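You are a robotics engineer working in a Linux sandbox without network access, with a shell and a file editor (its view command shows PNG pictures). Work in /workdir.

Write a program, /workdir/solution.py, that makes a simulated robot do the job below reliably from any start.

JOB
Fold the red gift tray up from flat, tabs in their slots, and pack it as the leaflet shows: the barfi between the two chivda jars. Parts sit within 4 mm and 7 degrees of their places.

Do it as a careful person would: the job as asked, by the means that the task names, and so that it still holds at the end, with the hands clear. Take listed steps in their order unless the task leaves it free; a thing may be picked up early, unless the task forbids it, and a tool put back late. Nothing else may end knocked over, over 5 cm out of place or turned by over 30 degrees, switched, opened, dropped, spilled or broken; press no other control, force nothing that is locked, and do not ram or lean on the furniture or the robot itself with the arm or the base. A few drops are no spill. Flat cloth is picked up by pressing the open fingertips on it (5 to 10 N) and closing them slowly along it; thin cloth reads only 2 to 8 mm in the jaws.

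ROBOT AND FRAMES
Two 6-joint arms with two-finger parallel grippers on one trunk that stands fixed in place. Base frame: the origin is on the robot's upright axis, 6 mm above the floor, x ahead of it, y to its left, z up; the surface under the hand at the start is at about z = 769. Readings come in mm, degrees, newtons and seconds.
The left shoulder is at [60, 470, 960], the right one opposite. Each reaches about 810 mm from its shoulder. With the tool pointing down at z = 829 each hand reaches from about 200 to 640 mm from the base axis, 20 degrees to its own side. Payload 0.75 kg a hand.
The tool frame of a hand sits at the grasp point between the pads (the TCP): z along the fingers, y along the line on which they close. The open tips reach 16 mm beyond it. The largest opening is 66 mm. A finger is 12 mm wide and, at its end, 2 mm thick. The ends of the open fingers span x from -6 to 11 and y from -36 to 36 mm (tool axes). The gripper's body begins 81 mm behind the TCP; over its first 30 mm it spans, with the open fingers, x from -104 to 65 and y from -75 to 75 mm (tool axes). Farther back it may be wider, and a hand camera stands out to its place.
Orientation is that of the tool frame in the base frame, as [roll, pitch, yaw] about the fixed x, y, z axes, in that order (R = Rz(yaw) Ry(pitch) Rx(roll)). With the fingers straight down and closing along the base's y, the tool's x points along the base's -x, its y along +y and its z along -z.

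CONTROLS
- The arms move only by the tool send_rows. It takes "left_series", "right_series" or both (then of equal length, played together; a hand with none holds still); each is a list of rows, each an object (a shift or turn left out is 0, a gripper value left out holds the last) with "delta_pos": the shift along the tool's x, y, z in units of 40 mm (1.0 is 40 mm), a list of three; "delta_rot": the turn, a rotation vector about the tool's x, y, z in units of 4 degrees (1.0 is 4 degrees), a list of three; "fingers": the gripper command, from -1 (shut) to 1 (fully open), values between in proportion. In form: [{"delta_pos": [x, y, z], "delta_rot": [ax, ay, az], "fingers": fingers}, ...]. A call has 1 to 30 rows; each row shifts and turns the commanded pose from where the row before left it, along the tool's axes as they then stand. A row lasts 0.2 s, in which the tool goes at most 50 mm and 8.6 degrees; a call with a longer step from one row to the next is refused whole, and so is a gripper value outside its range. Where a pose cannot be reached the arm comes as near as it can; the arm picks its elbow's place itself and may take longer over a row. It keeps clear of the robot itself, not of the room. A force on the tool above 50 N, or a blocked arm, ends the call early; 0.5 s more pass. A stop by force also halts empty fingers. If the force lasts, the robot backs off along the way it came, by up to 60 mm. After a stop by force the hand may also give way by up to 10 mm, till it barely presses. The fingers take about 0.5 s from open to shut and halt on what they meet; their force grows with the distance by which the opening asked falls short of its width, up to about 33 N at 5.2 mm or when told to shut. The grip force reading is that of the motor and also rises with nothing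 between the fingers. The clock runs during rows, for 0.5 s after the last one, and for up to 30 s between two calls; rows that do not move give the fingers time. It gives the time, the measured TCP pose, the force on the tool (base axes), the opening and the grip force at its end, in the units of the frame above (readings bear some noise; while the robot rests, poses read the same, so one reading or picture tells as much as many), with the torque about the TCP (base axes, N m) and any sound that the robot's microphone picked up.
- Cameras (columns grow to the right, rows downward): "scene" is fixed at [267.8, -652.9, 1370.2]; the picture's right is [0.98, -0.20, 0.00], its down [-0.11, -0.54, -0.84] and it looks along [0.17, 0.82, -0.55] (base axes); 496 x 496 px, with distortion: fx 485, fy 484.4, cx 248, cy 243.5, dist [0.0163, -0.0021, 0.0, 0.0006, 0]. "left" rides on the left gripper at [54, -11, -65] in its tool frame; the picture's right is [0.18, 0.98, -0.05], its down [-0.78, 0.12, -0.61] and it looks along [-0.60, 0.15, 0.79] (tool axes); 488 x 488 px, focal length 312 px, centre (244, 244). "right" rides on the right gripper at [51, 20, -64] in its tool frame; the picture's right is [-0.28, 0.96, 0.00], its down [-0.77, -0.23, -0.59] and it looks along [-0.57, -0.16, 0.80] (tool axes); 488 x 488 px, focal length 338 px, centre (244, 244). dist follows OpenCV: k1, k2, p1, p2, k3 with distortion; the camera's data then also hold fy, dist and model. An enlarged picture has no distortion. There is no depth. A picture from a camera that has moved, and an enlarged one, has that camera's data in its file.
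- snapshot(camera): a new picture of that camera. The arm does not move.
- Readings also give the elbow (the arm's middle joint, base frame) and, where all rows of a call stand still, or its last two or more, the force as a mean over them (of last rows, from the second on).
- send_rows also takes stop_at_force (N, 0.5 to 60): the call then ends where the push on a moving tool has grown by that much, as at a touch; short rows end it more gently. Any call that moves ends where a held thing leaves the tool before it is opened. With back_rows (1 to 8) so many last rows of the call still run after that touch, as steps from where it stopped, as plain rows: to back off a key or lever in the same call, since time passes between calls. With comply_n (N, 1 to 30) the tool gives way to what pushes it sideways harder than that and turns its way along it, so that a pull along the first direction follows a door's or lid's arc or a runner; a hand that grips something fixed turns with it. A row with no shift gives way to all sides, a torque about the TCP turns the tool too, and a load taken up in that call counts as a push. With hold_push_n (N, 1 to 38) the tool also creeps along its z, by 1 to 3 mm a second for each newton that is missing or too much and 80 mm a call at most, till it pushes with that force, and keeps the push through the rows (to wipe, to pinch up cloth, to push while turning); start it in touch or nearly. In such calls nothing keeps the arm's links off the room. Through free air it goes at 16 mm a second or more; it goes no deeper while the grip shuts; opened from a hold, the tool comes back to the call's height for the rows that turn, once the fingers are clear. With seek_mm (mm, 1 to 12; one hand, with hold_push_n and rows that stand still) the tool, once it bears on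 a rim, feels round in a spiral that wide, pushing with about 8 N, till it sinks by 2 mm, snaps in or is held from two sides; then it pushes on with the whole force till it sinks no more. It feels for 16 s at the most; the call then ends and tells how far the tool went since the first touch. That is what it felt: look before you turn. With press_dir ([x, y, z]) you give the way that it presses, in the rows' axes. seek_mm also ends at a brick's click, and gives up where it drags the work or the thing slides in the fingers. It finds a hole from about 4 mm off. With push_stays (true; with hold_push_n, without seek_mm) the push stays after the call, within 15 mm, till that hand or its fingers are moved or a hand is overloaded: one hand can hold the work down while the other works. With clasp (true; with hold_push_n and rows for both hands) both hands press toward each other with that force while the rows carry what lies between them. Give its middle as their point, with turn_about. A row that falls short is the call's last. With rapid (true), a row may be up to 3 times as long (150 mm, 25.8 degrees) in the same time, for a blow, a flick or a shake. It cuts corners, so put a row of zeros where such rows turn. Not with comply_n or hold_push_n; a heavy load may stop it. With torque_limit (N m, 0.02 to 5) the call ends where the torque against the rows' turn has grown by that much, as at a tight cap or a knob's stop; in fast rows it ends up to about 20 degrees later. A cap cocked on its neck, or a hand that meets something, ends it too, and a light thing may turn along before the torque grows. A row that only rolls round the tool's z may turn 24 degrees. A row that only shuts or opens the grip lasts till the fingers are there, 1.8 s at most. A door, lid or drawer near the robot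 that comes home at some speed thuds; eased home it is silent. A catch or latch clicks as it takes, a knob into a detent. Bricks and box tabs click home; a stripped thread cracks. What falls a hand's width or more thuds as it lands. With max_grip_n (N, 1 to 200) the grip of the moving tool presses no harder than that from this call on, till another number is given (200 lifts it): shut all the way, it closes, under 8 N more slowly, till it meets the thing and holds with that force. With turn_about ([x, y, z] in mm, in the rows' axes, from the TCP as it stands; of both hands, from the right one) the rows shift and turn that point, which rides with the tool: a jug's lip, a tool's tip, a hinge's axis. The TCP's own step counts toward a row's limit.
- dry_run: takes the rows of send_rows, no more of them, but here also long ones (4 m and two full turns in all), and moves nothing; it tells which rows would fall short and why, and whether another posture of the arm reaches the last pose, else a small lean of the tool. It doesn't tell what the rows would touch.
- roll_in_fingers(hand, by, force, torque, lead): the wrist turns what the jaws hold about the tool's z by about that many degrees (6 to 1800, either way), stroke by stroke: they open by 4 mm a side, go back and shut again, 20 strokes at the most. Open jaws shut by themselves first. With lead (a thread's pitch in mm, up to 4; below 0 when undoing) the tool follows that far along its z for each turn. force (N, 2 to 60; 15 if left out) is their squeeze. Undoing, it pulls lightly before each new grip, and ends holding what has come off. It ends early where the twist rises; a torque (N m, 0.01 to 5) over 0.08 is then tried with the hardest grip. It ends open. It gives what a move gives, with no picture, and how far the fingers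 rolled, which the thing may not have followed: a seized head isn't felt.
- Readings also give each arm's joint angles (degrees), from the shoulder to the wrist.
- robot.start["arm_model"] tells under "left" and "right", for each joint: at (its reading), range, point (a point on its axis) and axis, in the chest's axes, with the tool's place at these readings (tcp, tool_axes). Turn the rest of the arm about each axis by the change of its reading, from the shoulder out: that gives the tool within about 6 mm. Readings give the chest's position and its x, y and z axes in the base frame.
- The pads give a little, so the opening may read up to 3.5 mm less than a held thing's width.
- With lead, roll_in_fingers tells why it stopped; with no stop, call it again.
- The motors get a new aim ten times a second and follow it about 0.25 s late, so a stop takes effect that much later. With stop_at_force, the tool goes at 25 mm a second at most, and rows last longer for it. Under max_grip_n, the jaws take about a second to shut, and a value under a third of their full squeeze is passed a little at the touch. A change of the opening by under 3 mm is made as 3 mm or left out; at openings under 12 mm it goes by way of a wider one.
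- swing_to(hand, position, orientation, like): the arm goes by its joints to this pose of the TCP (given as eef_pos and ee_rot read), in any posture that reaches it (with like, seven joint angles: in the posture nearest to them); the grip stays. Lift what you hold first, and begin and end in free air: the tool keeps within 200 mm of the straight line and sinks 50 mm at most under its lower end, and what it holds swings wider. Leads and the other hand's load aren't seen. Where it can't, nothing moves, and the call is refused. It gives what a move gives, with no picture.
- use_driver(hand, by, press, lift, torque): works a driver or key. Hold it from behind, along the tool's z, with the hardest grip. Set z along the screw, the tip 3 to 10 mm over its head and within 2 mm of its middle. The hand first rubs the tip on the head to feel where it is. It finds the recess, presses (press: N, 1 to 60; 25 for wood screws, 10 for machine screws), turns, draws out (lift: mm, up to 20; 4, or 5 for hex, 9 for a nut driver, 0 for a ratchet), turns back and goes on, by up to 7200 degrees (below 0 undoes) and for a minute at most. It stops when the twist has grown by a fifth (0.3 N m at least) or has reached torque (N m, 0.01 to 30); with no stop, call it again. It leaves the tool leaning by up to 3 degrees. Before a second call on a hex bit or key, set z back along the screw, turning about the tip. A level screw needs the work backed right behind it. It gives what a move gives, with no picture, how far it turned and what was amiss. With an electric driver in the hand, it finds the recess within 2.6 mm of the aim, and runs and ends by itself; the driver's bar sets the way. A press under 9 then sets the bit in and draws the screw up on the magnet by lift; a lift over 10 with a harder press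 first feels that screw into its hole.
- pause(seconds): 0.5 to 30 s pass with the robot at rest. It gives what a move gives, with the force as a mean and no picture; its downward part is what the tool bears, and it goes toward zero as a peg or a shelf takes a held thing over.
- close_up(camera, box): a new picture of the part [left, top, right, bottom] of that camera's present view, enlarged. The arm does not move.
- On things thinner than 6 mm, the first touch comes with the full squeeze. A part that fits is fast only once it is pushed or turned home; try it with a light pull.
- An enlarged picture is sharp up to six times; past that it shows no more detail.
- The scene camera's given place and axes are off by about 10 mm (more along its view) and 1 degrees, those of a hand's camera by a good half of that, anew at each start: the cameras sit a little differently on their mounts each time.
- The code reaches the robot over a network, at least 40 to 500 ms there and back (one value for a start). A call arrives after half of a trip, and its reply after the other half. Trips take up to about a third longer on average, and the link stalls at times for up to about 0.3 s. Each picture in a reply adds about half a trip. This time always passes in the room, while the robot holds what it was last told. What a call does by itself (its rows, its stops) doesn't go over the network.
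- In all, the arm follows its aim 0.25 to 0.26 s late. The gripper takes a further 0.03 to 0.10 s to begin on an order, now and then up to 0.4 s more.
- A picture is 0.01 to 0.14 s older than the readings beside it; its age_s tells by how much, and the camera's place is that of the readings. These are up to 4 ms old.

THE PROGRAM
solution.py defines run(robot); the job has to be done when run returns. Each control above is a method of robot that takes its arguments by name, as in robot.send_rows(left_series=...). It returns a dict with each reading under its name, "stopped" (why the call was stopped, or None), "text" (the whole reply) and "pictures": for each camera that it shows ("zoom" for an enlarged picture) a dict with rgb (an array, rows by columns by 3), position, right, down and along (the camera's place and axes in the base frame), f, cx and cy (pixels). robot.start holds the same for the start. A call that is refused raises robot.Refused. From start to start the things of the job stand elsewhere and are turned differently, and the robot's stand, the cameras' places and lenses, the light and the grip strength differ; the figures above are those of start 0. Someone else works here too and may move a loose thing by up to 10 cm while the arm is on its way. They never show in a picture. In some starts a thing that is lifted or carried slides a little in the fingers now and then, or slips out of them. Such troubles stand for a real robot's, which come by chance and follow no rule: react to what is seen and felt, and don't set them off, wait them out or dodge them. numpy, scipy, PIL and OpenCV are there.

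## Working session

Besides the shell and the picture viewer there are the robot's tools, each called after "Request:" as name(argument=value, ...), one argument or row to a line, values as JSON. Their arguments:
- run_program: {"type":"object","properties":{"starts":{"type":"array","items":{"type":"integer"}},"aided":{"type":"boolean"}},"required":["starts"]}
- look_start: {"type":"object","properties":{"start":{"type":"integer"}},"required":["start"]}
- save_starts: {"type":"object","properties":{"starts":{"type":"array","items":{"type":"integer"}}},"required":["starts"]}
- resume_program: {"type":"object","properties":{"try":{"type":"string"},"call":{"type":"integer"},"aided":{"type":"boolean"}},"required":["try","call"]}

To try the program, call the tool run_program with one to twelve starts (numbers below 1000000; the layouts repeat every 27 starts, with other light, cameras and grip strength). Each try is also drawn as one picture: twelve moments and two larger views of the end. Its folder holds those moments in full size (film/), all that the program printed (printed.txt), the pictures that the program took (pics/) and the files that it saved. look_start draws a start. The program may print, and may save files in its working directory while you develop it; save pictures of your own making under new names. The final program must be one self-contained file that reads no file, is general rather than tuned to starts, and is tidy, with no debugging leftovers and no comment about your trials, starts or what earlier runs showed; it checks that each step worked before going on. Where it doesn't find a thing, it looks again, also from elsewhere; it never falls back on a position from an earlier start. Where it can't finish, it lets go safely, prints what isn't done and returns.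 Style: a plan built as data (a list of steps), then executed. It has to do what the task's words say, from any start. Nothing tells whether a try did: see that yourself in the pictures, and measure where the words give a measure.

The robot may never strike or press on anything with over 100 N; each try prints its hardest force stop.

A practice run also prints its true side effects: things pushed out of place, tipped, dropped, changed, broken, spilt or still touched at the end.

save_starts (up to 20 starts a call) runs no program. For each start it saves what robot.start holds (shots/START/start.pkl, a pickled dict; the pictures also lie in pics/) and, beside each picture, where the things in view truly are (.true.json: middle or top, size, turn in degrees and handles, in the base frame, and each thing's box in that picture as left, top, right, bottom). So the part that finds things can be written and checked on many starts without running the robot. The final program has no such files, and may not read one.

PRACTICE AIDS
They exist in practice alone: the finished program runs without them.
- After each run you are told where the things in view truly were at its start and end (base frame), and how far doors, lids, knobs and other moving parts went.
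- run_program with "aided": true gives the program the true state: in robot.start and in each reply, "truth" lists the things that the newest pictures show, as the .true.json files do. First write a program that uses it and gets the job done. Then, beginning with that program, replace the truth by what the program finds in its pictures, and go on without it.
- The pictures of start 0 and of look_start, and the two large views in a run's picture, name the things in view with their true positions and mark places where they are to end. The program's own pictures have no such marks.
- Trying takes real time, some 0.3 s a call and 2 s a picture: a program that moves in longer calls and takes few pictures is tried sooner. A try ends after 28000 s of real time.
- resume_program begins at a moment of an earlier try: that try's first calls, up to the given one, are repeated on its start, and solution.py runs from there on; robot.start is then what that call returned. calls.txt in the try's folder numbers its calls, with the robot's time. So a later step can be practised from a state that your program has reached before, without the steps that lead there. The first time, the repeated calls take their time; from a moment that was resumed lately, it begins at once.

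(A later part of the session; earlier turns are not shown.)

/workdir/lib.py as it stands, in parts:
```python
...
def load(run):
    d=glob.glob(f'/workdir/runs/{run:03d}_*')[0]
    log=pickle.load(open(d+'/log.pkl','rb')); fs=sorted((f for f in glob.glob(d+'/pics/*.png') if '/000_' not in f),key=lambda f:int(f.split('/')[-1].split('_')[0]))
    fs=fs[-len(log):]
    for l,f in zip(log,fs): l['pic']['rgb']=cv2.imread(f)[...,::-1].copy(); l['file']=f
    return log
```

```bash
cd /workdir && ls && cat src/a_geom.py && cat src/b_arm0.py src/b_arm1.py && cat mk.sh last.sh
```

```text
exp
geo.py
last.sh
lib.py
mk.sh
mont.py
pics
rect.py
runs
shots
solution.py
src
start0
summ.py
t1.py
t2.py
t3.py
t4.py
t5.py
import math
import cv2
import numpy as np
from scipy.optimize import least_squares
from scipy.spatial.transform import Rotation

X, Y, Z = np.eye(3)
SIDE = {"left": 1.0, "right": -1.0}


def unit(v):
    v = np.asarray(v, float)
    return v / np.linalg.norm(v)


def rotvec(v):
    return cv2.Rodrigues(np.asarray(v, float))[0]


def turn(axis, degrees):
    return rotvec(unit(axis) * math.radians(degrees))


def log_rot(R):
    return Rotation.from_matrix(R).as_rotvec()


def pose(R=None, p=(0, 0, 0)):
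    T = np.eye(4)
    if R is not None:
        T[:3, :3] = R
    T[:3, 3] = p
    return T


def inv(T):
    return pose(T[:3, :3].T, -T[:3, :3].T @ T[:3, 3])


def apply(T, points):
    return np.asarray(points, float) @ T[:3, :3].T + T[:3, 3]


def about(point, axis, degrees):
    R = turn(axis, degrees)
    return pose(R, np.asarray(point, float) - R @ point)


def facing(z, y):
    """Tool axes with the fingers along z, closing as nearly as can be along y."""
    z = unit(z)
    x = unit(np.cross(y, z))
    return np.column_stack([x, np.cross(z, x), z])


def gap(A, B):
    """Distance and angle between two poses."""
    return np.linalg.norm(A[:3, 3] - B[:3, 3]), math.degrees(np.linalg.norm(log_rot(A[:3, :3].T @ B[:3, :3])))


def blend(A, B, t):
    return pose(A[:3, :3] @ rotvec(t * log_rot(A[:3, :3].T @ B[:3, :3])), A[:3, 3] + t * (B[:3, 3] - A[:3, 3]))


class Chain:
    """Kinematics of one arm, from the model that the robot gives."""

    def __init__(self, start, hand):
        m = start["arm_model"][hand]
        used = [i for i, a in enumerate(m["axis"]) if np.any(a)]
        chest = np.array(start["chest position"])
        self.used = used
        self.at = np.array(m["at"])[used]
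        self.range = np.array(m["range"])[used]
        self.points = np.array(m["point"])[used] + chest
        self.axes = np.array(m["axis"])[used]
        self.home = pose(Rotation.from_matrix(np.array(m["tool_axes"]).T).as_matrix(), m["tcp"] + chest)
        self.shoulder = self.points[1]
        self.sign = np.sign(self.axes[0][2])
        upper = self.points[2] - self.shoulder
        self.upper = np.linalg.norm(upper)
        self.crook = math.acos(upper[2] / self.upper) * np.sign(np.cross(Z, upper) @ self.axes[1]) - math.radians(self.at[1])
        self.fore = np.linalg.norm(self.points[4] - self.points[2])
        self.hand = np.linalg.norm(self.home[:3, 3] - self.points[4])

    def forward(self, q):
        """The tool's pose, and the joints' points and axes, at the joint angles q."""
        T, points, axes = np.eye(4), [], []
        for p, a, d in zip(self.points, self.axes, np.asarray(q) - self.at):
            points.append(apply(T, p))
            axes.append(T[:3, :3] @ a)
            T = T @ about(p, a, d)
        return T @ self.home, np.array(points), np.array(axes)

    def stretch(self, T):
        return np.linalg.norm(T[:3, 3] - self.hand * T[:3, 2] - self.shoulder) / (self.upper + self.fore)

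    def solve(self, T):
        """Joint angles for a pose, elbow up and wrist unflipped; None where it is too far."""
        w = T[:3, 3] - self.hand * T[:3, 2] - self.shoulder
        d = np.linalg.norm(w)
        if not 120 < d < self.upper + self.fore - 1:
            return None
        waist = math.atan2(w[1], w[0])
        line = math.acos(w[2] / d)
        upper = line - math.acos((self.upper ** 2 + d * d - self.fore ** 2) / (2 * self.upper * d))
        fore = line + math.acos((self.fore ** 2 + d * d - self.upper ** 2) / (2 * self.fore * d))
        R = (rotvec(Z * waist) @ rotvec(Y * fore)).T @ T[:3, :3]
        s = self.sign
        flip = 1.0 if R[0, 2] > 0 or R[2, 2] < 0.85 else -1.0
        return np.degrees([s * waist, upper - self.crook, fore - upper + self.crook, s * math.atan2(flip * R[1, 2], flip * R[0, 2]),
                           flip * math.acos(np.clip(R[2, 2], -1, 1)), s * math.atan2(flip * R[2, 1], -flip * R[2, 0])])
import pickle
class Rig:
    def __init__(self, robot):
        self.robot = robot; self.last = robot.start; self.log=[]
        st = robot.start if 'arm_model' in robot.start else MODEL
        self.chain = {h: Chain(st, h) for h in SIDE}
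        self.cmd = {h: self.read(h) for h in SIDE}
        self.truth={}; self.note(robot.start); self.npic=0
    def note(self,r):
        for t in r.get('truth',[]): self.truth[t['name'].replace('gift tray ','')]=t
    def read(self,h):
        return pose(Rotation.from_euler('xyz',self.last[h+'_ee_rot'],degrees=True).as_matrix(),self.last[h+'_eef_pos'])
    def q(self,h): return np.array(self.last[h+'_joint angles'])[self.chain[h].used]
    def call(self,name,**kw):
        r=getattr(self.robot,name)(**kw); self.note(r)
        if 'left_eef_pos' in r: self.last=r
        if r.get('stopped'): print('STOPPED',r['stopped'])
        extra={k:v for k,v in r.items() if not k.startswith(('left_','right_','chest','left joints','right joints')) and k not in ('text','truth','pictures','time_s','stopped','taken') and 'times;' not in k}
        if extra: print('EXTRA',extra)
        return r
    def swing(self,h,T):
        q=self.chain[h].solve(T)
        self.call('swing_to',hand=h,position=T[:3,3].tolist(),orientation=Rotation.from_matrix(T[:3,:3]).as_euler('xyz',degrees=True).tolist(),like=np.insert(q,2,0).tolist())
        self.cmd[h]=T.copy()
    def move(self,h,path,step=25,rstep=6,grip=None,wait=0,**kw):
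        if isinstance(path,np.ndarray): path=[path]
        rows=[]; A=self.cmd[h]
        for B in path:
            d,a=gap(A,B); n=max(1,math.ceil(max(d/step,a/rstep))); P=A
            for i in range(1,n+1):
                Q=blend(A,B,i/n); D=inv(P)@Q; P=Q
                rows.append({'delta_pos':(D[:3,3]/40).tolist(),'delta_rot':(np.degrees(log_rot(D[:3,:3]))/4).tolist()})
            A=B
        rows+=[{} for _ in range(wait)]
        if grip is not None:
            for r in rows: r['fingers']=float(np.clip(grip/33-1,-1,1))
        self.cmd[h]=A.copy()
        for i in range(0,len(rows),30): r=self.call('send_rows',**{h+'_series':rows[i:i+30]},**kw)
        return r
    def show(self,h,tag=''):
        R=self.read(h); C=self.cmd[h]; qc=self.chain[h].solve(C)
        print(tag,h[0],'t%.0f'%self.last['time_s'],'pos',R[:3,3],'err',(R[:3,3]-C[:3,3]).round(1),'dq',None if qc is None else (self.q(h)-qc).round(1),'F',self.last[h+'_force'],'w',self.last[h+'_grip_width'],self.last[h+'_finger_force'])
    def pic(self,cam,box=None,tag=''):
        r=self.call('close_up',camera=cam,box=[float(b) for b in box]) if box is not None else self.call('snapshot',camera=cam)
        p=list(r['pictures'].values())[0]; self.npic+=1
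        self.log.append(dict(n=self.npic,cam=cam,tag=tag,pic={k:v for k,v in p.items() if k!='rgb'},last={k:v for k,v in self.last.items() if k not in('pictures','text','truth')},cmd=dict(self.cmd),truth=dict(self.truth)))
        return p
    def zoom(self,P,half,tag=''):
        s=self.scene; d=np.asarray(P)-s['position']; z=d@s['along']
        c=np.array([d@s['right']/z*s['f']+s['cx'],d@s['down']/z*s['f']+s['cy']]); r=half/z*s['f']
        return self.pic('scene',np.clip(np.r_[c-r,c+r],0,495).round(),tag)
    def save(self): pickle.dump(self.log,open('log.pkl','wb'))
    def angles(self):
        t=self.truth
        return '%s y%d t%d '%(np.array(t['gift tray']['centre'],int),t['gift tray']['yaw'],t['gift tray']['tilt'])+' '.join('%s=%d'%(''.join(w[0] for w in k.split()),v['now']) for k,v in sorted(t.items()) if abs(v.get('now',0))>=1)
np.set_printoptions(suppress=True,linewidth=200)
GIVE=np.array([0.7,0.18,0.2,2.0,0.8,5.0])
def loads(ch,q):
    T,P,A=ch.forward(q)
    tq=np.zeros(6)
    for p,m,last in (((P[1]+P[2])/2,.8,2),((P[2]+P[4])/2,.95,3),(apply(T,[-15,0,-120]),.85,6)):
        tq[:last]+=m*9.81e-3*(np.cross(p-P,-Z)*A).sum(1)[:last]
    return tq, np.cross(A,T[:3,3]-P)/1000
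class Arm:
    def __init__(s,g,h,off):
        s.g=g; s.h=h; s.ch=g.chain[h]; s.off=np.array(off,float); s.way=np.zeros(6); s.force=np.zeros(3); s.width=g.last[h+'_grip_width']
        s.k=np.array([[0,.08,.3,0],[.14,0,.25,.065],[.15,0,.55,0],[1.3,0,.25,0],[0,0,.3,0],[5,0,.45,0]])
        s.aim=s.now()
    def now(s): return s.ch.forward(s.g.q(s.h)+s.off)[0]
    def order(s,q,force):
        tq,J=loads(s.ch,q)
        lag=s.k[:,0]*tq+s.k[:,1]-s.way*(s.k[:,2]+s.k[:,3]*np.abs(tq))
        return s.ch.forward(q-s.off-lag+GIVE*(J@force))[0]
    def swing(s,T):
        q=s.ch.solve(T); s.way=np.sign(q-s.g.q(s.h)-s.off); s.force=np.zeros(3); s.g.swing(s.h,s.order(q,s.force)); s.aim=T
    def rows(s,path,step=25,rstep=6,wait=0):
        rows=[]
        for wp in path:
            if isinstance(wp,np.ndarray): wp=(wp,)
            B=wp[0]; w=wp[1] if len(wp)>1 and wp[1] is not None else s.width; F=np.array(wp[2],float) if len(wp)>2 else np.zeros(3)
            A=s.aim; d,a=gap(A,B); n=max(1,math.ceil(max(d/step,a/rstep))); q0=s.ch.solve(A)
            for i in range(1,n+1):
                q=s.ch.solve(blend(A,B,i/n))
                if q is None or np.any(q<s.ch.range[:,0]) or np.any(q>s.ch.range[:,1]): print('UNREACH',q)
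                s.way=np.clip(s.way+(q-q0)/0.15,-1,1); q0=q
                Q=s.order(q,s.force+(F-s.force)*i/n); P=s.g.cmd[s.h]; dd,aa=gap(P,Q); m=max(1,math.ceil(max(dd/48,aa/8.3))); L=P
                for k in range(1,m+1):
                    N=blend(P,Q,k/m); D=inv(L)@N; L=N
                    rows.append({'delta_pos':(D[:3,3]/40).tolist(),'delta_rot':(np.degrees(log_rot(D[:3,:3]))/4).tolist(),'fingers':float(np.clip((s.width+(w-s.width)*i/n)/33-1,-1,1))})
                s.g.cmd[s.h]=Q
            s.aim=B; s.force=F; s.width=w
        return rows+[{} for _ in range(wait)]
    def go(s,*path,step=25,rstep=6,wait=0,**kw):
        rows=s.rows(path,step,rstep,wait)
        for i in range(0,len(rows),30): r=s.g.call('send_rows',**{s.h+'_series':rows[i:i+30]},**kw)
        return r
    def show(s,W,tag=''):
        N=inv(W)@s.now(); A=inv(W)@s.aim; w=s.g.last[s.h+'_grip_width']
        print(tag,'t%.0f'%s.g.last['time_s'],'tips',apply(N,[3,-w/2,16]).round(1),apply(N,[3,w/2,16]).round(1),'err',(N[:3,3]-A[:3,3]).round(1),'F',(W[:3,:3].T@s.g.last[s.h+'_force']).round(),'w',w,s.g.last[s.h+'_finger_force'],'|',s.g.angles())
def at_tip(R,tip,side=0,w=0): return pose(R,np.asarray(tip,float)-R@[3,side*w/2,16])
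OFF11=[1.22,.27,-.17,-3.31,.47,-1.8]
W11=pose(turn(Z,-92.55),[405.8,152.6,751.7])@inv(pose(turn(Z,.17),[1.05,2.2,.45]))
def frame(g):
    t=g.truth['gift tray']; return pose(turn(Z,t['yaw']),[*t['centre'][:2],751.7])@inv(pose(turn(Z,.17),[1.05,2.2,.45]))
def cs(a): return np.array([math.cos(math.radians(a)),math.sin(math.radians(a))])
def span(a,b,d): return np.linspace(a,b,int(abs(b-a)/d)+2)[1:]
def leaning(ch,p,lean,roll=0):
    d=unit((np.asarray(p)-ch.shoulder)*[1,1,0]); z=d*cs(lean)[1]-Z*cs(lean)[0]
    return facing(z,np.cross(Z,d))@turn(Z,roll)
cd /workdir; cat src/a_geom.py src/model.py src/b_arm0.py src/b_arm1.py exp/$1.py > solution.py
cd /workdir; D=$(ls -d runs/* | tail -1); echo $D; sed 's/  */ /g' $D/printed.txt; rm -f pics/m1.png; python3 mont.py pics/m1.png ${1:-4} ${2:-400} $(ls $D/pics/*.png | grep -v /000)
```

```bash
cd /workdir && cat exp/e3.py; echo ------; cat exp/e4.py; echo -----; cat exp/e7.py; echo ------; cat exp/e8.py; echo -----; cat src/c_vis0.py; cat lib.py summ.py mont.py
```

```text
def run(robot):
    g=Rig(robot); g.scene=robot.start['pictures']['scene']; W=W11
    L=Arm(g,'left',OFF11)
    g.swing('right',pose(facing(-Z,Y),[330,-350,1050]))
    R0=facing(-Z,Y); s=1
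    def P(al,tip,w,F=0,wc=None): return (W@at_tip(turn(X,s*al)@R0,[-20,s*tip[0],tip[1]],s,w),w if wc is None else wc,[0,0,-F])
    L.swing(P(-3,(137,80),66)[0]); g.pic('scene')
    for N,F,als in ((7,12,(5,10,15,20,25,30)),(12,20,(45,)),(7,12,(55,))):
        t=g.truth['gift tray']; W=pose(turn(Z,t['yaw']),[*t['centre'][:2],751.7])@inv(pose(turn(Z,.17),[1.05,2.2,.45]))
        L.go(P(-3,(134,12),66),step=12,max_grip_n=N); L.go(P(-3,(134,0),66),P(-3,(134,0),66,F),step=3); L.show(W,'down')
        L.go(P(-3,(132,0),62,F,0),wait=5); L.show(W,'shut')
        a0=-3
        for al in als:
            L.go(*[P(b,(69+63*math.cos(math.radians(b+3)),63*math.sin(math.radians(b+3))),62,F,0) for b in np.linspace(a0,al,int((al-a0)/3)+2)[1:]]); L.show(W,f'al {al}'); a0=al
        g.pic('left'); g.pic('scene')
        L.go((L.aim,66),wait=2); L.show(W,'open')
        L.go(pose(None,[30,0,20])@L.aim,pose(None,[30,0,70])@L.aim); L.show(W,'up')
    g.save(); print(' '*2500)
------
def run(robot):
    g=Rig(robot); g.scene=robot.start['pictures']['scene']; W=W11
    L=Arm(g,'left',OFF11)
    g.swing('right',pose(facing(-Z,Y),[330,-350,1050]))
    R0=facing(-Z,Y); s=-1
    def P(al,tip,w,F=0,wc=None,side=1): return (W@at_tip(turn(X,s*al)@R0,[-20,s*tip[0],tip[1]],s*side,w),w if wc is None else wc,[0,0,-F])
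    L.swing(P(-3,(137,80),66)[0])
    F=12; H=np.array([69,0])
    L.go(P(-3,(136,12),66),step=12,max_grip_n=8); L.go(P(-3,(136,0),66),P(-3,(136,0),66,F),step=3); L.show(W,'down')
    L.go(P(-3,(134,0),62,F,0),wait=5); L.show(W,'shut')
    L.go(*[P(b,H+63*cs(b+3),62,F,0) for b in span(-3,55,3)]); L.show(W,'55')
    L.go((L.aim,66),wait=2); L.show(W,'open')
    L.go(P(55,H+63*cs(58)+[-40,30],66)); L.show(W,'out'); W=frame(g)
    L.go(P(30,(69,100),66,side=0),P(-45,H+85*cs(35),40,side=0),P(-45,H+40*cs(32),30,side=0),step=15); L.show(W,'in')
    L.go(P(-45,H+35*cs(42),0,side=0),wait=5,max_grip_n=15); L.show(W,'shut'); a0=-45
    for al in (0,15,25,35,45,55,62):
        L.go(*[P(b,H+[0,1.5]+35*cs(b+87),0,1,side=0) for b in span(a0,al,4)]); L.show(W,al); a0=al
    g.pic('scene'); g.pic('left')
    L.go((L.aim,20),wait=2); L.show(W,'open')
    L.go(P(55,H+45*cs(130),30,side=0),P(45,H+90*cs(120),30,side=0),step=8); L.show(W,'out')
    g.pic('scene'); g.call('pause',seconds=30); L.show(W,'30s')
    g.save(); print(' '*2500)
-----
def run(robot):
    g=Rig(robot); g.pic('scene'); W=frame(g)
    L=Arm(g,'left',OFF11); R=Arm(g,'right',[0]*6)
    R0=facing(-Z,Y); s=1; H=np.array([69,1.5])
    def P(al,tip,w,F=0,side=1): return (W@at_tip(turn(X,s*al)@R0,[-20,s*tip[0],tip[1]],s*side,w),w,[0,0,-F])
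    L.swing(P(0,(125,90),66)[0])
    p=apply(W,[60,-35,3]); Q=leaning(R.ch,p,38)
    R.swing(at_tip(Q,p+[0,0,100])); R.go((at_tip(Q,p+[0,0,20]),50),step=12); R.show(W,'R'); R.go((at_tip(Q,p),50),(at_tip(Q,p),50,[0,0,-18]),step=4); R.show(W,'R')
    def tip(th,h=22): return H+63*cs(th)-[0,h] if th<90 else H+(63-h)*cs(th)+2*cs(th-90)
    L.go(P(0,tip(39)+[5,0],66),step=12); a0=39
    for th in (60,90,120,135,150,165,175):
        L.go(*[P(0,tip(a),66) for a in span(a0,th,5)]); a0=th; L.show(W,th)
    g.pic('scene'); g.pic('left')
    L.go(*[P(0,tip(a),66) for a in span(a0,80,8)]); L.show(W,'back')
    L.go(P(0,(80,120),66)); L.show(W,'up')
    g.pic('scene'); g.call('pause',seconds=30); L.show(W,'30s')
    g.save(); print(' '*2500)
------
def run(robot):
    g=Rig(robot); g.pic('scene'); W=frame(g)
    L=Arm(g,'left',OFF11)
    R0=facing(-Z,Y); s=1; H=np.array([69,1.5])
    def tip(th,h=10): return H+63*cs(th)-[0,h] if th<90 else H+(63-h)*cs(th)+2*cs(th-90)
    def P(tip,F=(0,0)): return (W@at_tip(R0,[-10,s*tip[0],tip[1]],s,66),66,W[:3,:3]@[0,F[0],F[1]])
    L.swing(P((105,90))[0])
    L.go(P(tip(64)+[5,0]),step=12); a0=64
    for th in (80,95,110,120,130,140,150,160,170):
        L.go(*[P(tip(a),4*cs(a+90)) for a in span(a0,th,5)]); a0=th; L.show(W,th)
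    g.pic('scene'); g.pic('left')
    L.go(*[P(tip(a)) for a in span(a0,80,8)]); L.show(W,'back')
    L.go(P((80,120))); L.show(W,'up')
    g.pic('scene'); g.call('pause',seconds=30); L.show(W,'30s')
    g.save(); print(' '*2500)
-----
CARD = 3.0
QUARTER = [(0, 132.2), (104.9, 132.2), (104.9, 130.2), (143.5, 127.5), (167.3, 114.5), (167.3, 76.5), (164, 73), (104.9, 73),
           (104.9, 69), (108, 69), (112, 70.5), (169.8, 70.5), (169.8, 66.5), (236, 63.5), (236, 0), (0, 0)]
SLOT = (98.3, 22.0, 103.0, 51.0)
from scipy.ndimage import map_coordinates

def outline_field(fine):
    k = 5
    m = np.zeros((260 * k, 360 * k), np.uint8)
    q = QUARTER if fine else QUARTER[:6] + QUARTER[11:]
    cv2.fillPoly(m, [np.round(np.array(q) * k * 16 - 8).astype(np.int32)], 1, shift=4)
    if fine:
        m[round(SLOT[1] * k):round(SLOT[3] * k), round(SLOT[0] * k):round(SLOT[2] * k)] = 0
    d = (cv2.distanceTransform(1 - m, cv2.DIST_L2, 0) - cv2.distanceTransform(m, cv2.DIST_L2, 0) + m - 0.5).astype(float) / k
    return lambda P: map_coordinates(d, [np.abs(P[:, 1]) * k, np.abs(P[:, 0]) * k], order=1, mode="nearest")
COARSE, FINE = outline_field(False), outline_field(True)

def cam_pose(p):
    return pose(Rotation.from_matrix(np.column_stack([p["right"], p["down"], p["along"]])).as_matrix(), p["position"])

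def border(rgb, fine):
    f = cv2.GaussianBlur(rgb.astype(np.float32), (0, 0), 0.8)
    d = f[..., 0] - f[..., 1]
    c = d / (f[..., 0] + f[..., 1] + 10)
    red = ((c > 0.2) & (d > 30) & (f[..., 2] < 0.75 * f[..., 0])).astype(np.uint8)
    table = ((c < -0.02) & (f[..., 1] > 60)).astype(np.uint8)
    dark = cv2.morphologyEx(((f.max(2) < 75) & (red == 0)).astype(np.uint8), cv2.MORPH_OPEN, np.ones((11, 11)))
    if not fine:
        red = cv2.morphologyEx(red, cv2.MORPH_CLOSE, np.ones((13, 13)))
    n, lab, st, _ = cv2.connectedComponentsWithStats(red)
    red = np.isin(lab, 1 + np.nonzero(st[1:, 4] > 0.15 * st[1:, 4].max())[0]).astype(np.uint8)
    pts = np.vstack([k[:, 0] for k in cv2.findContours(red, cv2.RETR_LIST, cv2.CHAIN_APPROX_NONE)[0]])[::3]
    ok = cv2.dilate(dark, np.ones((21, 21))) == 0
    if not fine:
        ok &= cv2.dilate(table, np.ones((13, 13))) > 0
    ok[:5] = ok[-5:] = ok[:, :5] = ok[:, -5:] = False
    pts = pts[ok[pts[:, 1], pts[:, 0]]]
    gy, gx = np.gradient(cv2.GaussianBlur(d, (0, 0), 1.0))
    nrm = np.column_stack([gx[pts[:, 1], pts[:, 0]], gy[pts[:, 1], pts[:, 0]]])
    nrm /= np.linalg.norm(nrm, axis=1, keepdims=True) + 1e-6
    s = np.arange(-2.5, 3.51, 0.5)
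    q = pts[:, None] + s[None, :, None] * nrm[:, None]
    g = np.maximum(np.diff(map_coordinates(d, [q[..., 1], q[..., 0]], order=1), axis=1), 0) ** 2 + 1e-9
    return pts + nrm * ((g * (s[1:] - 0.25)).sum(1) / g.sum(1))[:, None]

def rays(p, px):
    return np.column_stack([(px[:, 0] - p["cx"]) / p["f"], (px[:, 1] - p["cy"]) / p["f"], np.ones(len(px))])

def on_plane(C, r, z):
    d = r @ C[:3, :3].T
    return C[:3, 3] + d * ((z - C[2, 3]) / np.minimum(d[:, 2], -0.05))[:, None]

def small(x):
    return pose(rotvec(np.radians(x[3:6])), x[:3])

def pnp(p, C0):
    x = np.zeros(6)
    for fine, scales in ((False, (15, 4)), (True, (2, 0.7))):
        r = rays(p, border(p["rgb"], fine)); F = FINE if fine else COARSE
        if len(r) < 10: continue
        for sc in scales:
            def res(x):
                C = C0 @ small(x); P = on_plane(C, r, CARD)
                e = F(P) * 200 / np.linalg.norm(P - C[:3, 3], axis=1) / sc
                return np.r_[np.sign(e) * np.sqrt(np.log1p(e * e)), x[:3] / 8, x[3:] / 3]
            s = least_squares(res, x, diff_step=None, x_scale=1.0); x = s.x
    cov = np.linalg.inv(s.jac.T @ s.jac)
    C = C0 @ small(x); P = on_plane(C, r, CARD)
    return C, x, np.sqrt(np.diag(cov)), P, np.mean(np.abs(FINE(P)) < 1)
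import glob,pickle
for f in ('a_geom','model','c_vis0'): exec(open(f'/workdir/src/{f}.py').read())
np.set_printoptions(suppress=True,linewidth=200,precision=2)
def load(run):
    d=glob.glob(f'/workdir/runs/{run:03d}_*')[0]
    log=pickle.load(open(d+'/log.pkl','rb')); fs=sorted((f for f in glob.glob(d+'/pics/*.png') if '/000_' not in f),key=lambda f:int(f.split('/')[-1].split('_')[0]))
    fs=fs[-len(log):]
    for l,f in zip(log,fs): l['pic']['rgb']=cv2.imread(f)[...,::-1].copy(); l['file']=f
    return log
import json,sys,glob,numpy as np
def things(s):
    d={}
    for c in ['scene','left','right']:
        for t in json.load(open(f'shots/{s}/pics/000_{c}.true.json'))['things']:
            k=t['name']
            if k=='chivda jar': k+=str(t['centre'][0])
            d[k]=t
    return d
if __name__=='__main__':
  for s in sorted(int(x.split('/')[1]) for x in glob.glob('shots/*')):
    d=things(s)
    print('==',s)
    for k,t in d.items():
        if 'size' in t: print('  ',k,t.get('centre'),t['size'],t['yaw'],t['foot_top_z'])
import sys
from PIL import Image
out=sys.argv[1]; cols=int(sys.argv[2]); size=int(sys.argv[3]); fs=sys.argv[4:]
rows=(len(fs)+cols-1)//cols
W=Image.new('RGB',(size*cols,size*rows))
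from PIL import ImageDraw
for i,f in enumerate(fs):
    im=Image.open(f).convert('RGB'); s=size/max(im.size); im=im.resize((int(im.size[0]*s),int(im.size[1]*s)),Image.LANCZOS)
    ImageDraw.Draw(im).text((3,3),f.split('/')[-1],fill=(255,255,0))
    W.paste(im,(size*(i%cols),size*(i//cols)))
W.save(out)
```

View /workdir/pics/m1.png

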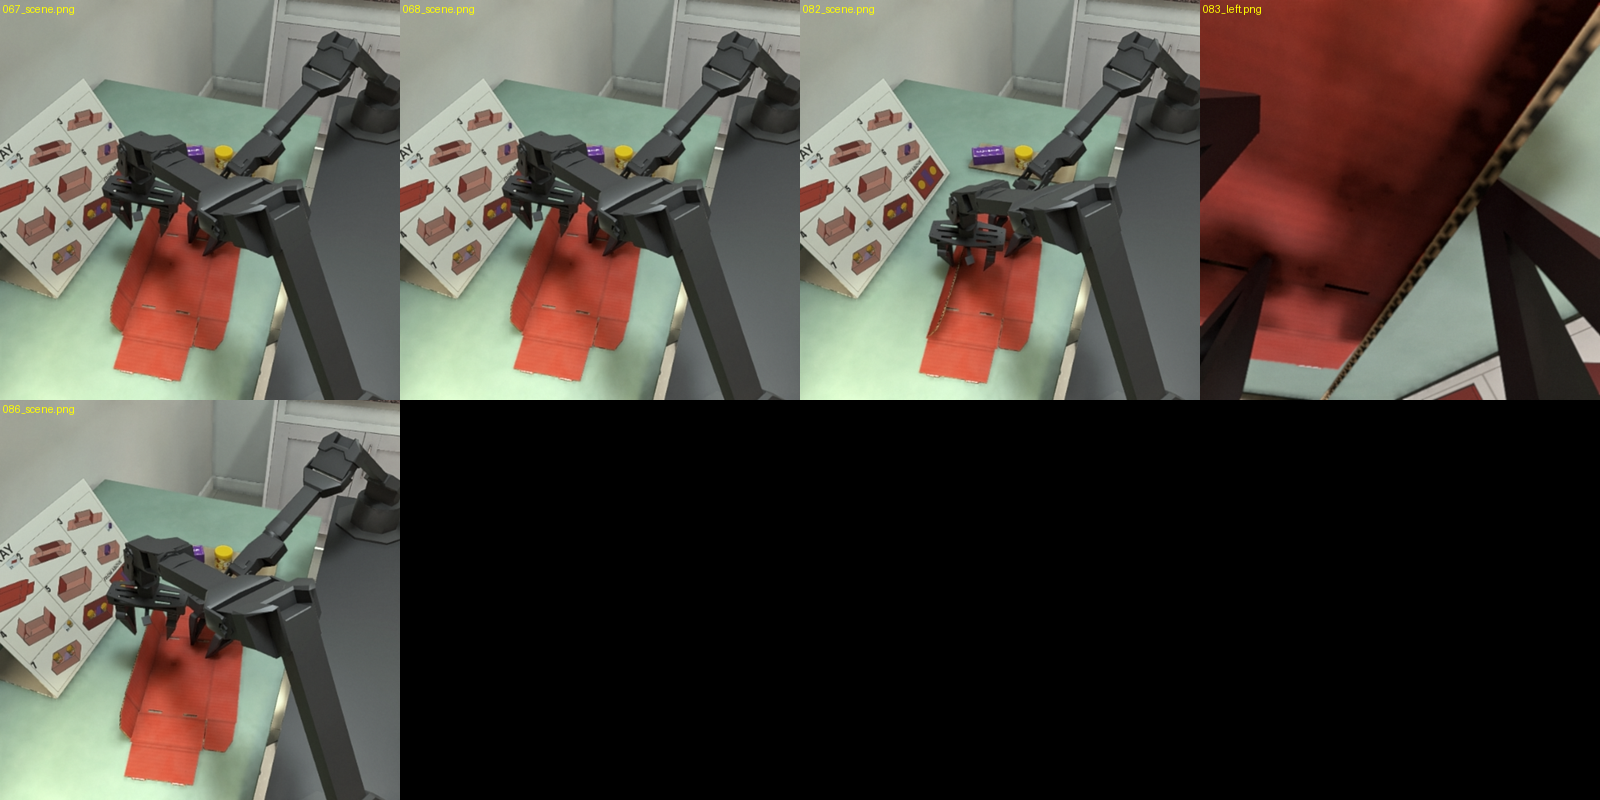

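```bash
cd /workdir && python3 -c "
import json
d=json.load(open('shots/11/pics/000_scene.true.json'))
for k,v in d.items():
    if k!='things': print(k,v)
for t in d['things']: print(t)
"; cat runs/013_start11/printed.txt | sed 's/  */ /g'
```

```text
time_s 0.0
{'name': 'gift tray', 'centre': [406.0, 153.0, 753.0], 'size': [216.0, 138.0, 3.0], 'yaw': -93.0, 'tilt': 0, 'foot_top_z': [752.0, 755.0], 'box': [170, 283, 288, 396]}
{'name': 'barfi pack', 'centre': [543.0, -216.0, 777.0], 'size': [90.0, 45.0, 32.0], 'yaw': -152.0, 'tilt': 0, 'foot_top_z': [761.0, 793.0], 'box': [213, 180, 254, 205]}
{'name': 'chivda jar', 'centre': [364.0, -210.0, 787.0], 'size': [52.0, 52.0, 51.0], 'yaw': 124.0, 'tilt': 0, 'foot_top_z': [761.0, 812.0], 'box': [295, 191, 320, 222]}
{'name': 'chivda jar', 'centre': [440.0, -227.0, 787.0], 'size': [52.0, 52.0, 51.0], 'yaw': -78.0, 'tilt': 0, 'foot_top_z': [761.0, 812.0], 'box': [266, 180, 289, 211]}
{'name': 'snack board', 'centre': [441.0, -240.0, 757.0], 'size': [121.0, 303.0, 10.0], 'yaw': -86.0, 'tilt': 0, 'foot_top_z': [752.0, 761.0], 'box': [209, 177, 346, 231]}
{'name': 'gift tray front wall', 'centre': [305.0, 157.0, 753.0], 'moves': 'turns', 'axis': [0.04, 1.0, 0.0], 'pivot': [337.0, 156.0, 753.0], 'now': 0.0, 'shut_open': [90.0, 0.0], 'box': [245, 303, 318, 407]}
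{'name': 'gift tray right front ear', 'centre': [301.0, 21.0, 753.0], 'handles': [[304.0, -5.0, 753.0]], 'moves': 'turns', 'axis': [-1.0, 0.04, 0.0], 'pivot': [300.0, 52.0, 753.0], 'now': 0.0, 'shut_open': [90.0, 0.0], 'box': [289, 281, 322, 312]}
{'name': 'gift tray right outer wall', 'centre': [400.0, 13.0, 753.0], 'moves': 'turns', 'axis': [-1.0, 0.04, 0.0], 'pivot': [401.0, 44.0, 753.0], 'now': 0.0, 'shut_open': [90.0, 0.0], 'box': [222, 262, 298, 303]}
{'name': 'gift tray right inner wall', 'centre': [397.0, -56.0, 753.0], 'handles': [[396.0, -80.0, 753.0]], 'moves': 'turns', 'axis': [-1.0, 0.04, 0.0], 'pivot': [398.0, -25.0, 753.0], 'now': 0.0, 'shut_open': [90.0, 0.0], 'box': [237, 243, 305, 277]}
{'name': 'gift tray right wall top', 'centre': [398.0, -22.0, 753.0], 'moves': 'turns', 'axis': [-1.0, 0.04, 0.0], 'pivot': [398.0, -19.0, 753.0], 'now': 0.0, 'shut_open': [90.0, 0.0], 'box': [236, 260, 298, 280]}
{'name': 'gift tray left front ear', 'centre': [313.0, 293.0, 753.0], 'handles': [[318.0, 318.0, 753.0]], 'moves': 'turns', 'axis': [1.0, -0.04, 0.0], 'pivot': [309.0, 262.0, 753.0], 'now': 0.0, 'shut_open': [90.0, 0.0], 'box': [232, 395, 280, 439]}
{'name': 'gift tray back wall', 'centre': [506.0, 148.0, 753.0], 'moves': 'turns', 'axis': [-0.04, -1.0, 0.0], 'pivot': [475.0, 149.0, 753.0], 'now': 0.0, 'shut_open': [90.0, 0.0], 'box': [139, 275, 221, 368]}
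{'name': 'gift tray right back ear', 'centre': [499.0, 12.0, 753.0], 'handles': [[494.0, -13.0, 753.0]], 'moves': 'turns', 'axis': [-1.0, 0.04, 0.0], 'pivot': [502.0, 43.0, 753.0], 'now': 0.0, 'shut_open': [90.0, 0.0], 'box': [194, 257, 232, 283]}
{'name': 'gift tray left outer wall', 'centre': [412.0, 292.0, 753.0], 'moves': 'turns', 'axis': [1.0, -0.04, 0.0], 'pivot': [411.0, 261.0, 753.0], 'now': 0.0, 'shut_open': [90.0, 0.0], 'box': [150, 369, 245, 431]}
{'name': 'gift tray left wall top', 'centre': [414.0, 327.0, 753.0], 'moves': 'turns', 'axis': [1.0, -0.04, 0.0], 'pivot': [413.0, 324.0, 753.0], 'now': 0.0, 'shut_open': [90.0, 0.0], 'box': [150, 401, 227, 433]}
{'name': 'gift tray left inner wall', 'centre': [415.0, 362.0, 753.0], 'handles': [[416.0, 385.0, 753.0]], 'moves': 'turns', 'axis': [1.0, -0.04, 0.0], 'pivot': [414.0, 330.0, 753.0], 'now': 0.0, 'shut_open': [90.0, 0.0], 'box': [131, 403, 225, 470]}
80 t94 tips [-8.5 8.7 51.3] [-8.7 74.7 50.8] err [ 1.4 -5.1 -2.5] F [ 8. 12. -4.] w 66.0 0.1 | [425 164 753] y-82 t0 bw=86
95 t95 tips [-9. -3. 52.1] [-9.1 63. 51.2] err [ 1. -3.1 -2.8] F [ 7. 11. -6.] w 66.0 0.1 | [425 164 753] y-82 t0 bw=99
110 t96 tips [ -9.8 -14.4 50.8] [-9.9 51.6 50.4] err [ 0.1 -1.1 -1.4] F [ 8. 13. -4.] w 66.0 0.0 | [425 164 753] y-82 t0 bw=112
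120 t98 tips [ -9.8 -17.4 50.3] [-11.7 48.5 50.5] err [-1. 4.4 2. ] F [ 9. 15. -2.] w 66.0 0.0 | [423 165 753] y-81 t0 bw=113
130 t99 tips [-11.5 -20.7 49.1] [-14.4 45.2 49.7] err [-3.3 8.7 6.1] F [ 9. 15. 1.] w 66.0 0.2 | [420 166 753] y-80 t0 bw=112
140 t100 tips [-10.8 -20.1 47.6] [-14.8 45.8 49. ] err [-3.3 15.9 11.3] F [ 9. 17. 5.] w 66.0 0.1 | [420 166 753] y-80 t0 bw=112
150 t102 tips [-11.1 -19.7 40.3] [-16.2 46. 42.1] err [-4.3 21.8 11.6] F [-3. 11. 13.] w 66.0 0.0 | [420 167 753] y-80 t0 bw=115
160 t103 tips [-11.8 -18.6 33.9] [-17.3 47.1 36.2] err [-5.3 27. 13.6] F [ 3. 17. 15.] w 66.0 0.1 | [420 167 753] y-80 t0 bw=118
170 t104 tips [-12.5 -18. 27.2] [-18. 47.7 29.8] err [-6. 30.2 16. ] F [ 3. 17. 17.] w 66.0 0.1 | [419 167 753] y-80 t0 bw=120
back t108 tips [-11.5 14.4 53.9] [-11.8 80.4 53.9] err [-1.5 0.5 0.4] F [-6. -8. 2.] w 66.0 0.1 | [414 169 753] y-78 t0 bw=71
up t109 tips [-11.8 14.1 119.8] [-11.8 80.1 120. ] err [-1.8 0. -0.1] F [ 1. 1. -5.] w 66.0 0.0 | [414 169 753] y-78 t0 bw=68
30s t140 tips [-11.7 14.2 120.3] [-11.7 80.2 120.5] err [-1.7 0.2 0.4] F [ 1. -1. -4.] w 66.0 0.0 | [414 169 753] y-78 t0 bw=68
 
```

```bash
cd /workdir && ls runs/002_start8/pics; python3 mont.py pics/m1.png 3 496 runs/002_start8/pics/00[1-6]_zoom.png
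```

```text
000_left.json
000_left.png
000_right.json
000_right.png
000_scene.json
000_scene.png
001_zoom.json
001_zoom.png
002_zoom.json
002_zoom.png
003_zoom.json
003_zoom.png
004_zoom.json
004_zoom.png
005_zoom.json
005_zoom.png
006_zoom.json
006_zoom.png
007_zoom.json
007_zoom.png
008_zoom.json
008_zoom.png
009_left.json
009_left.png
```

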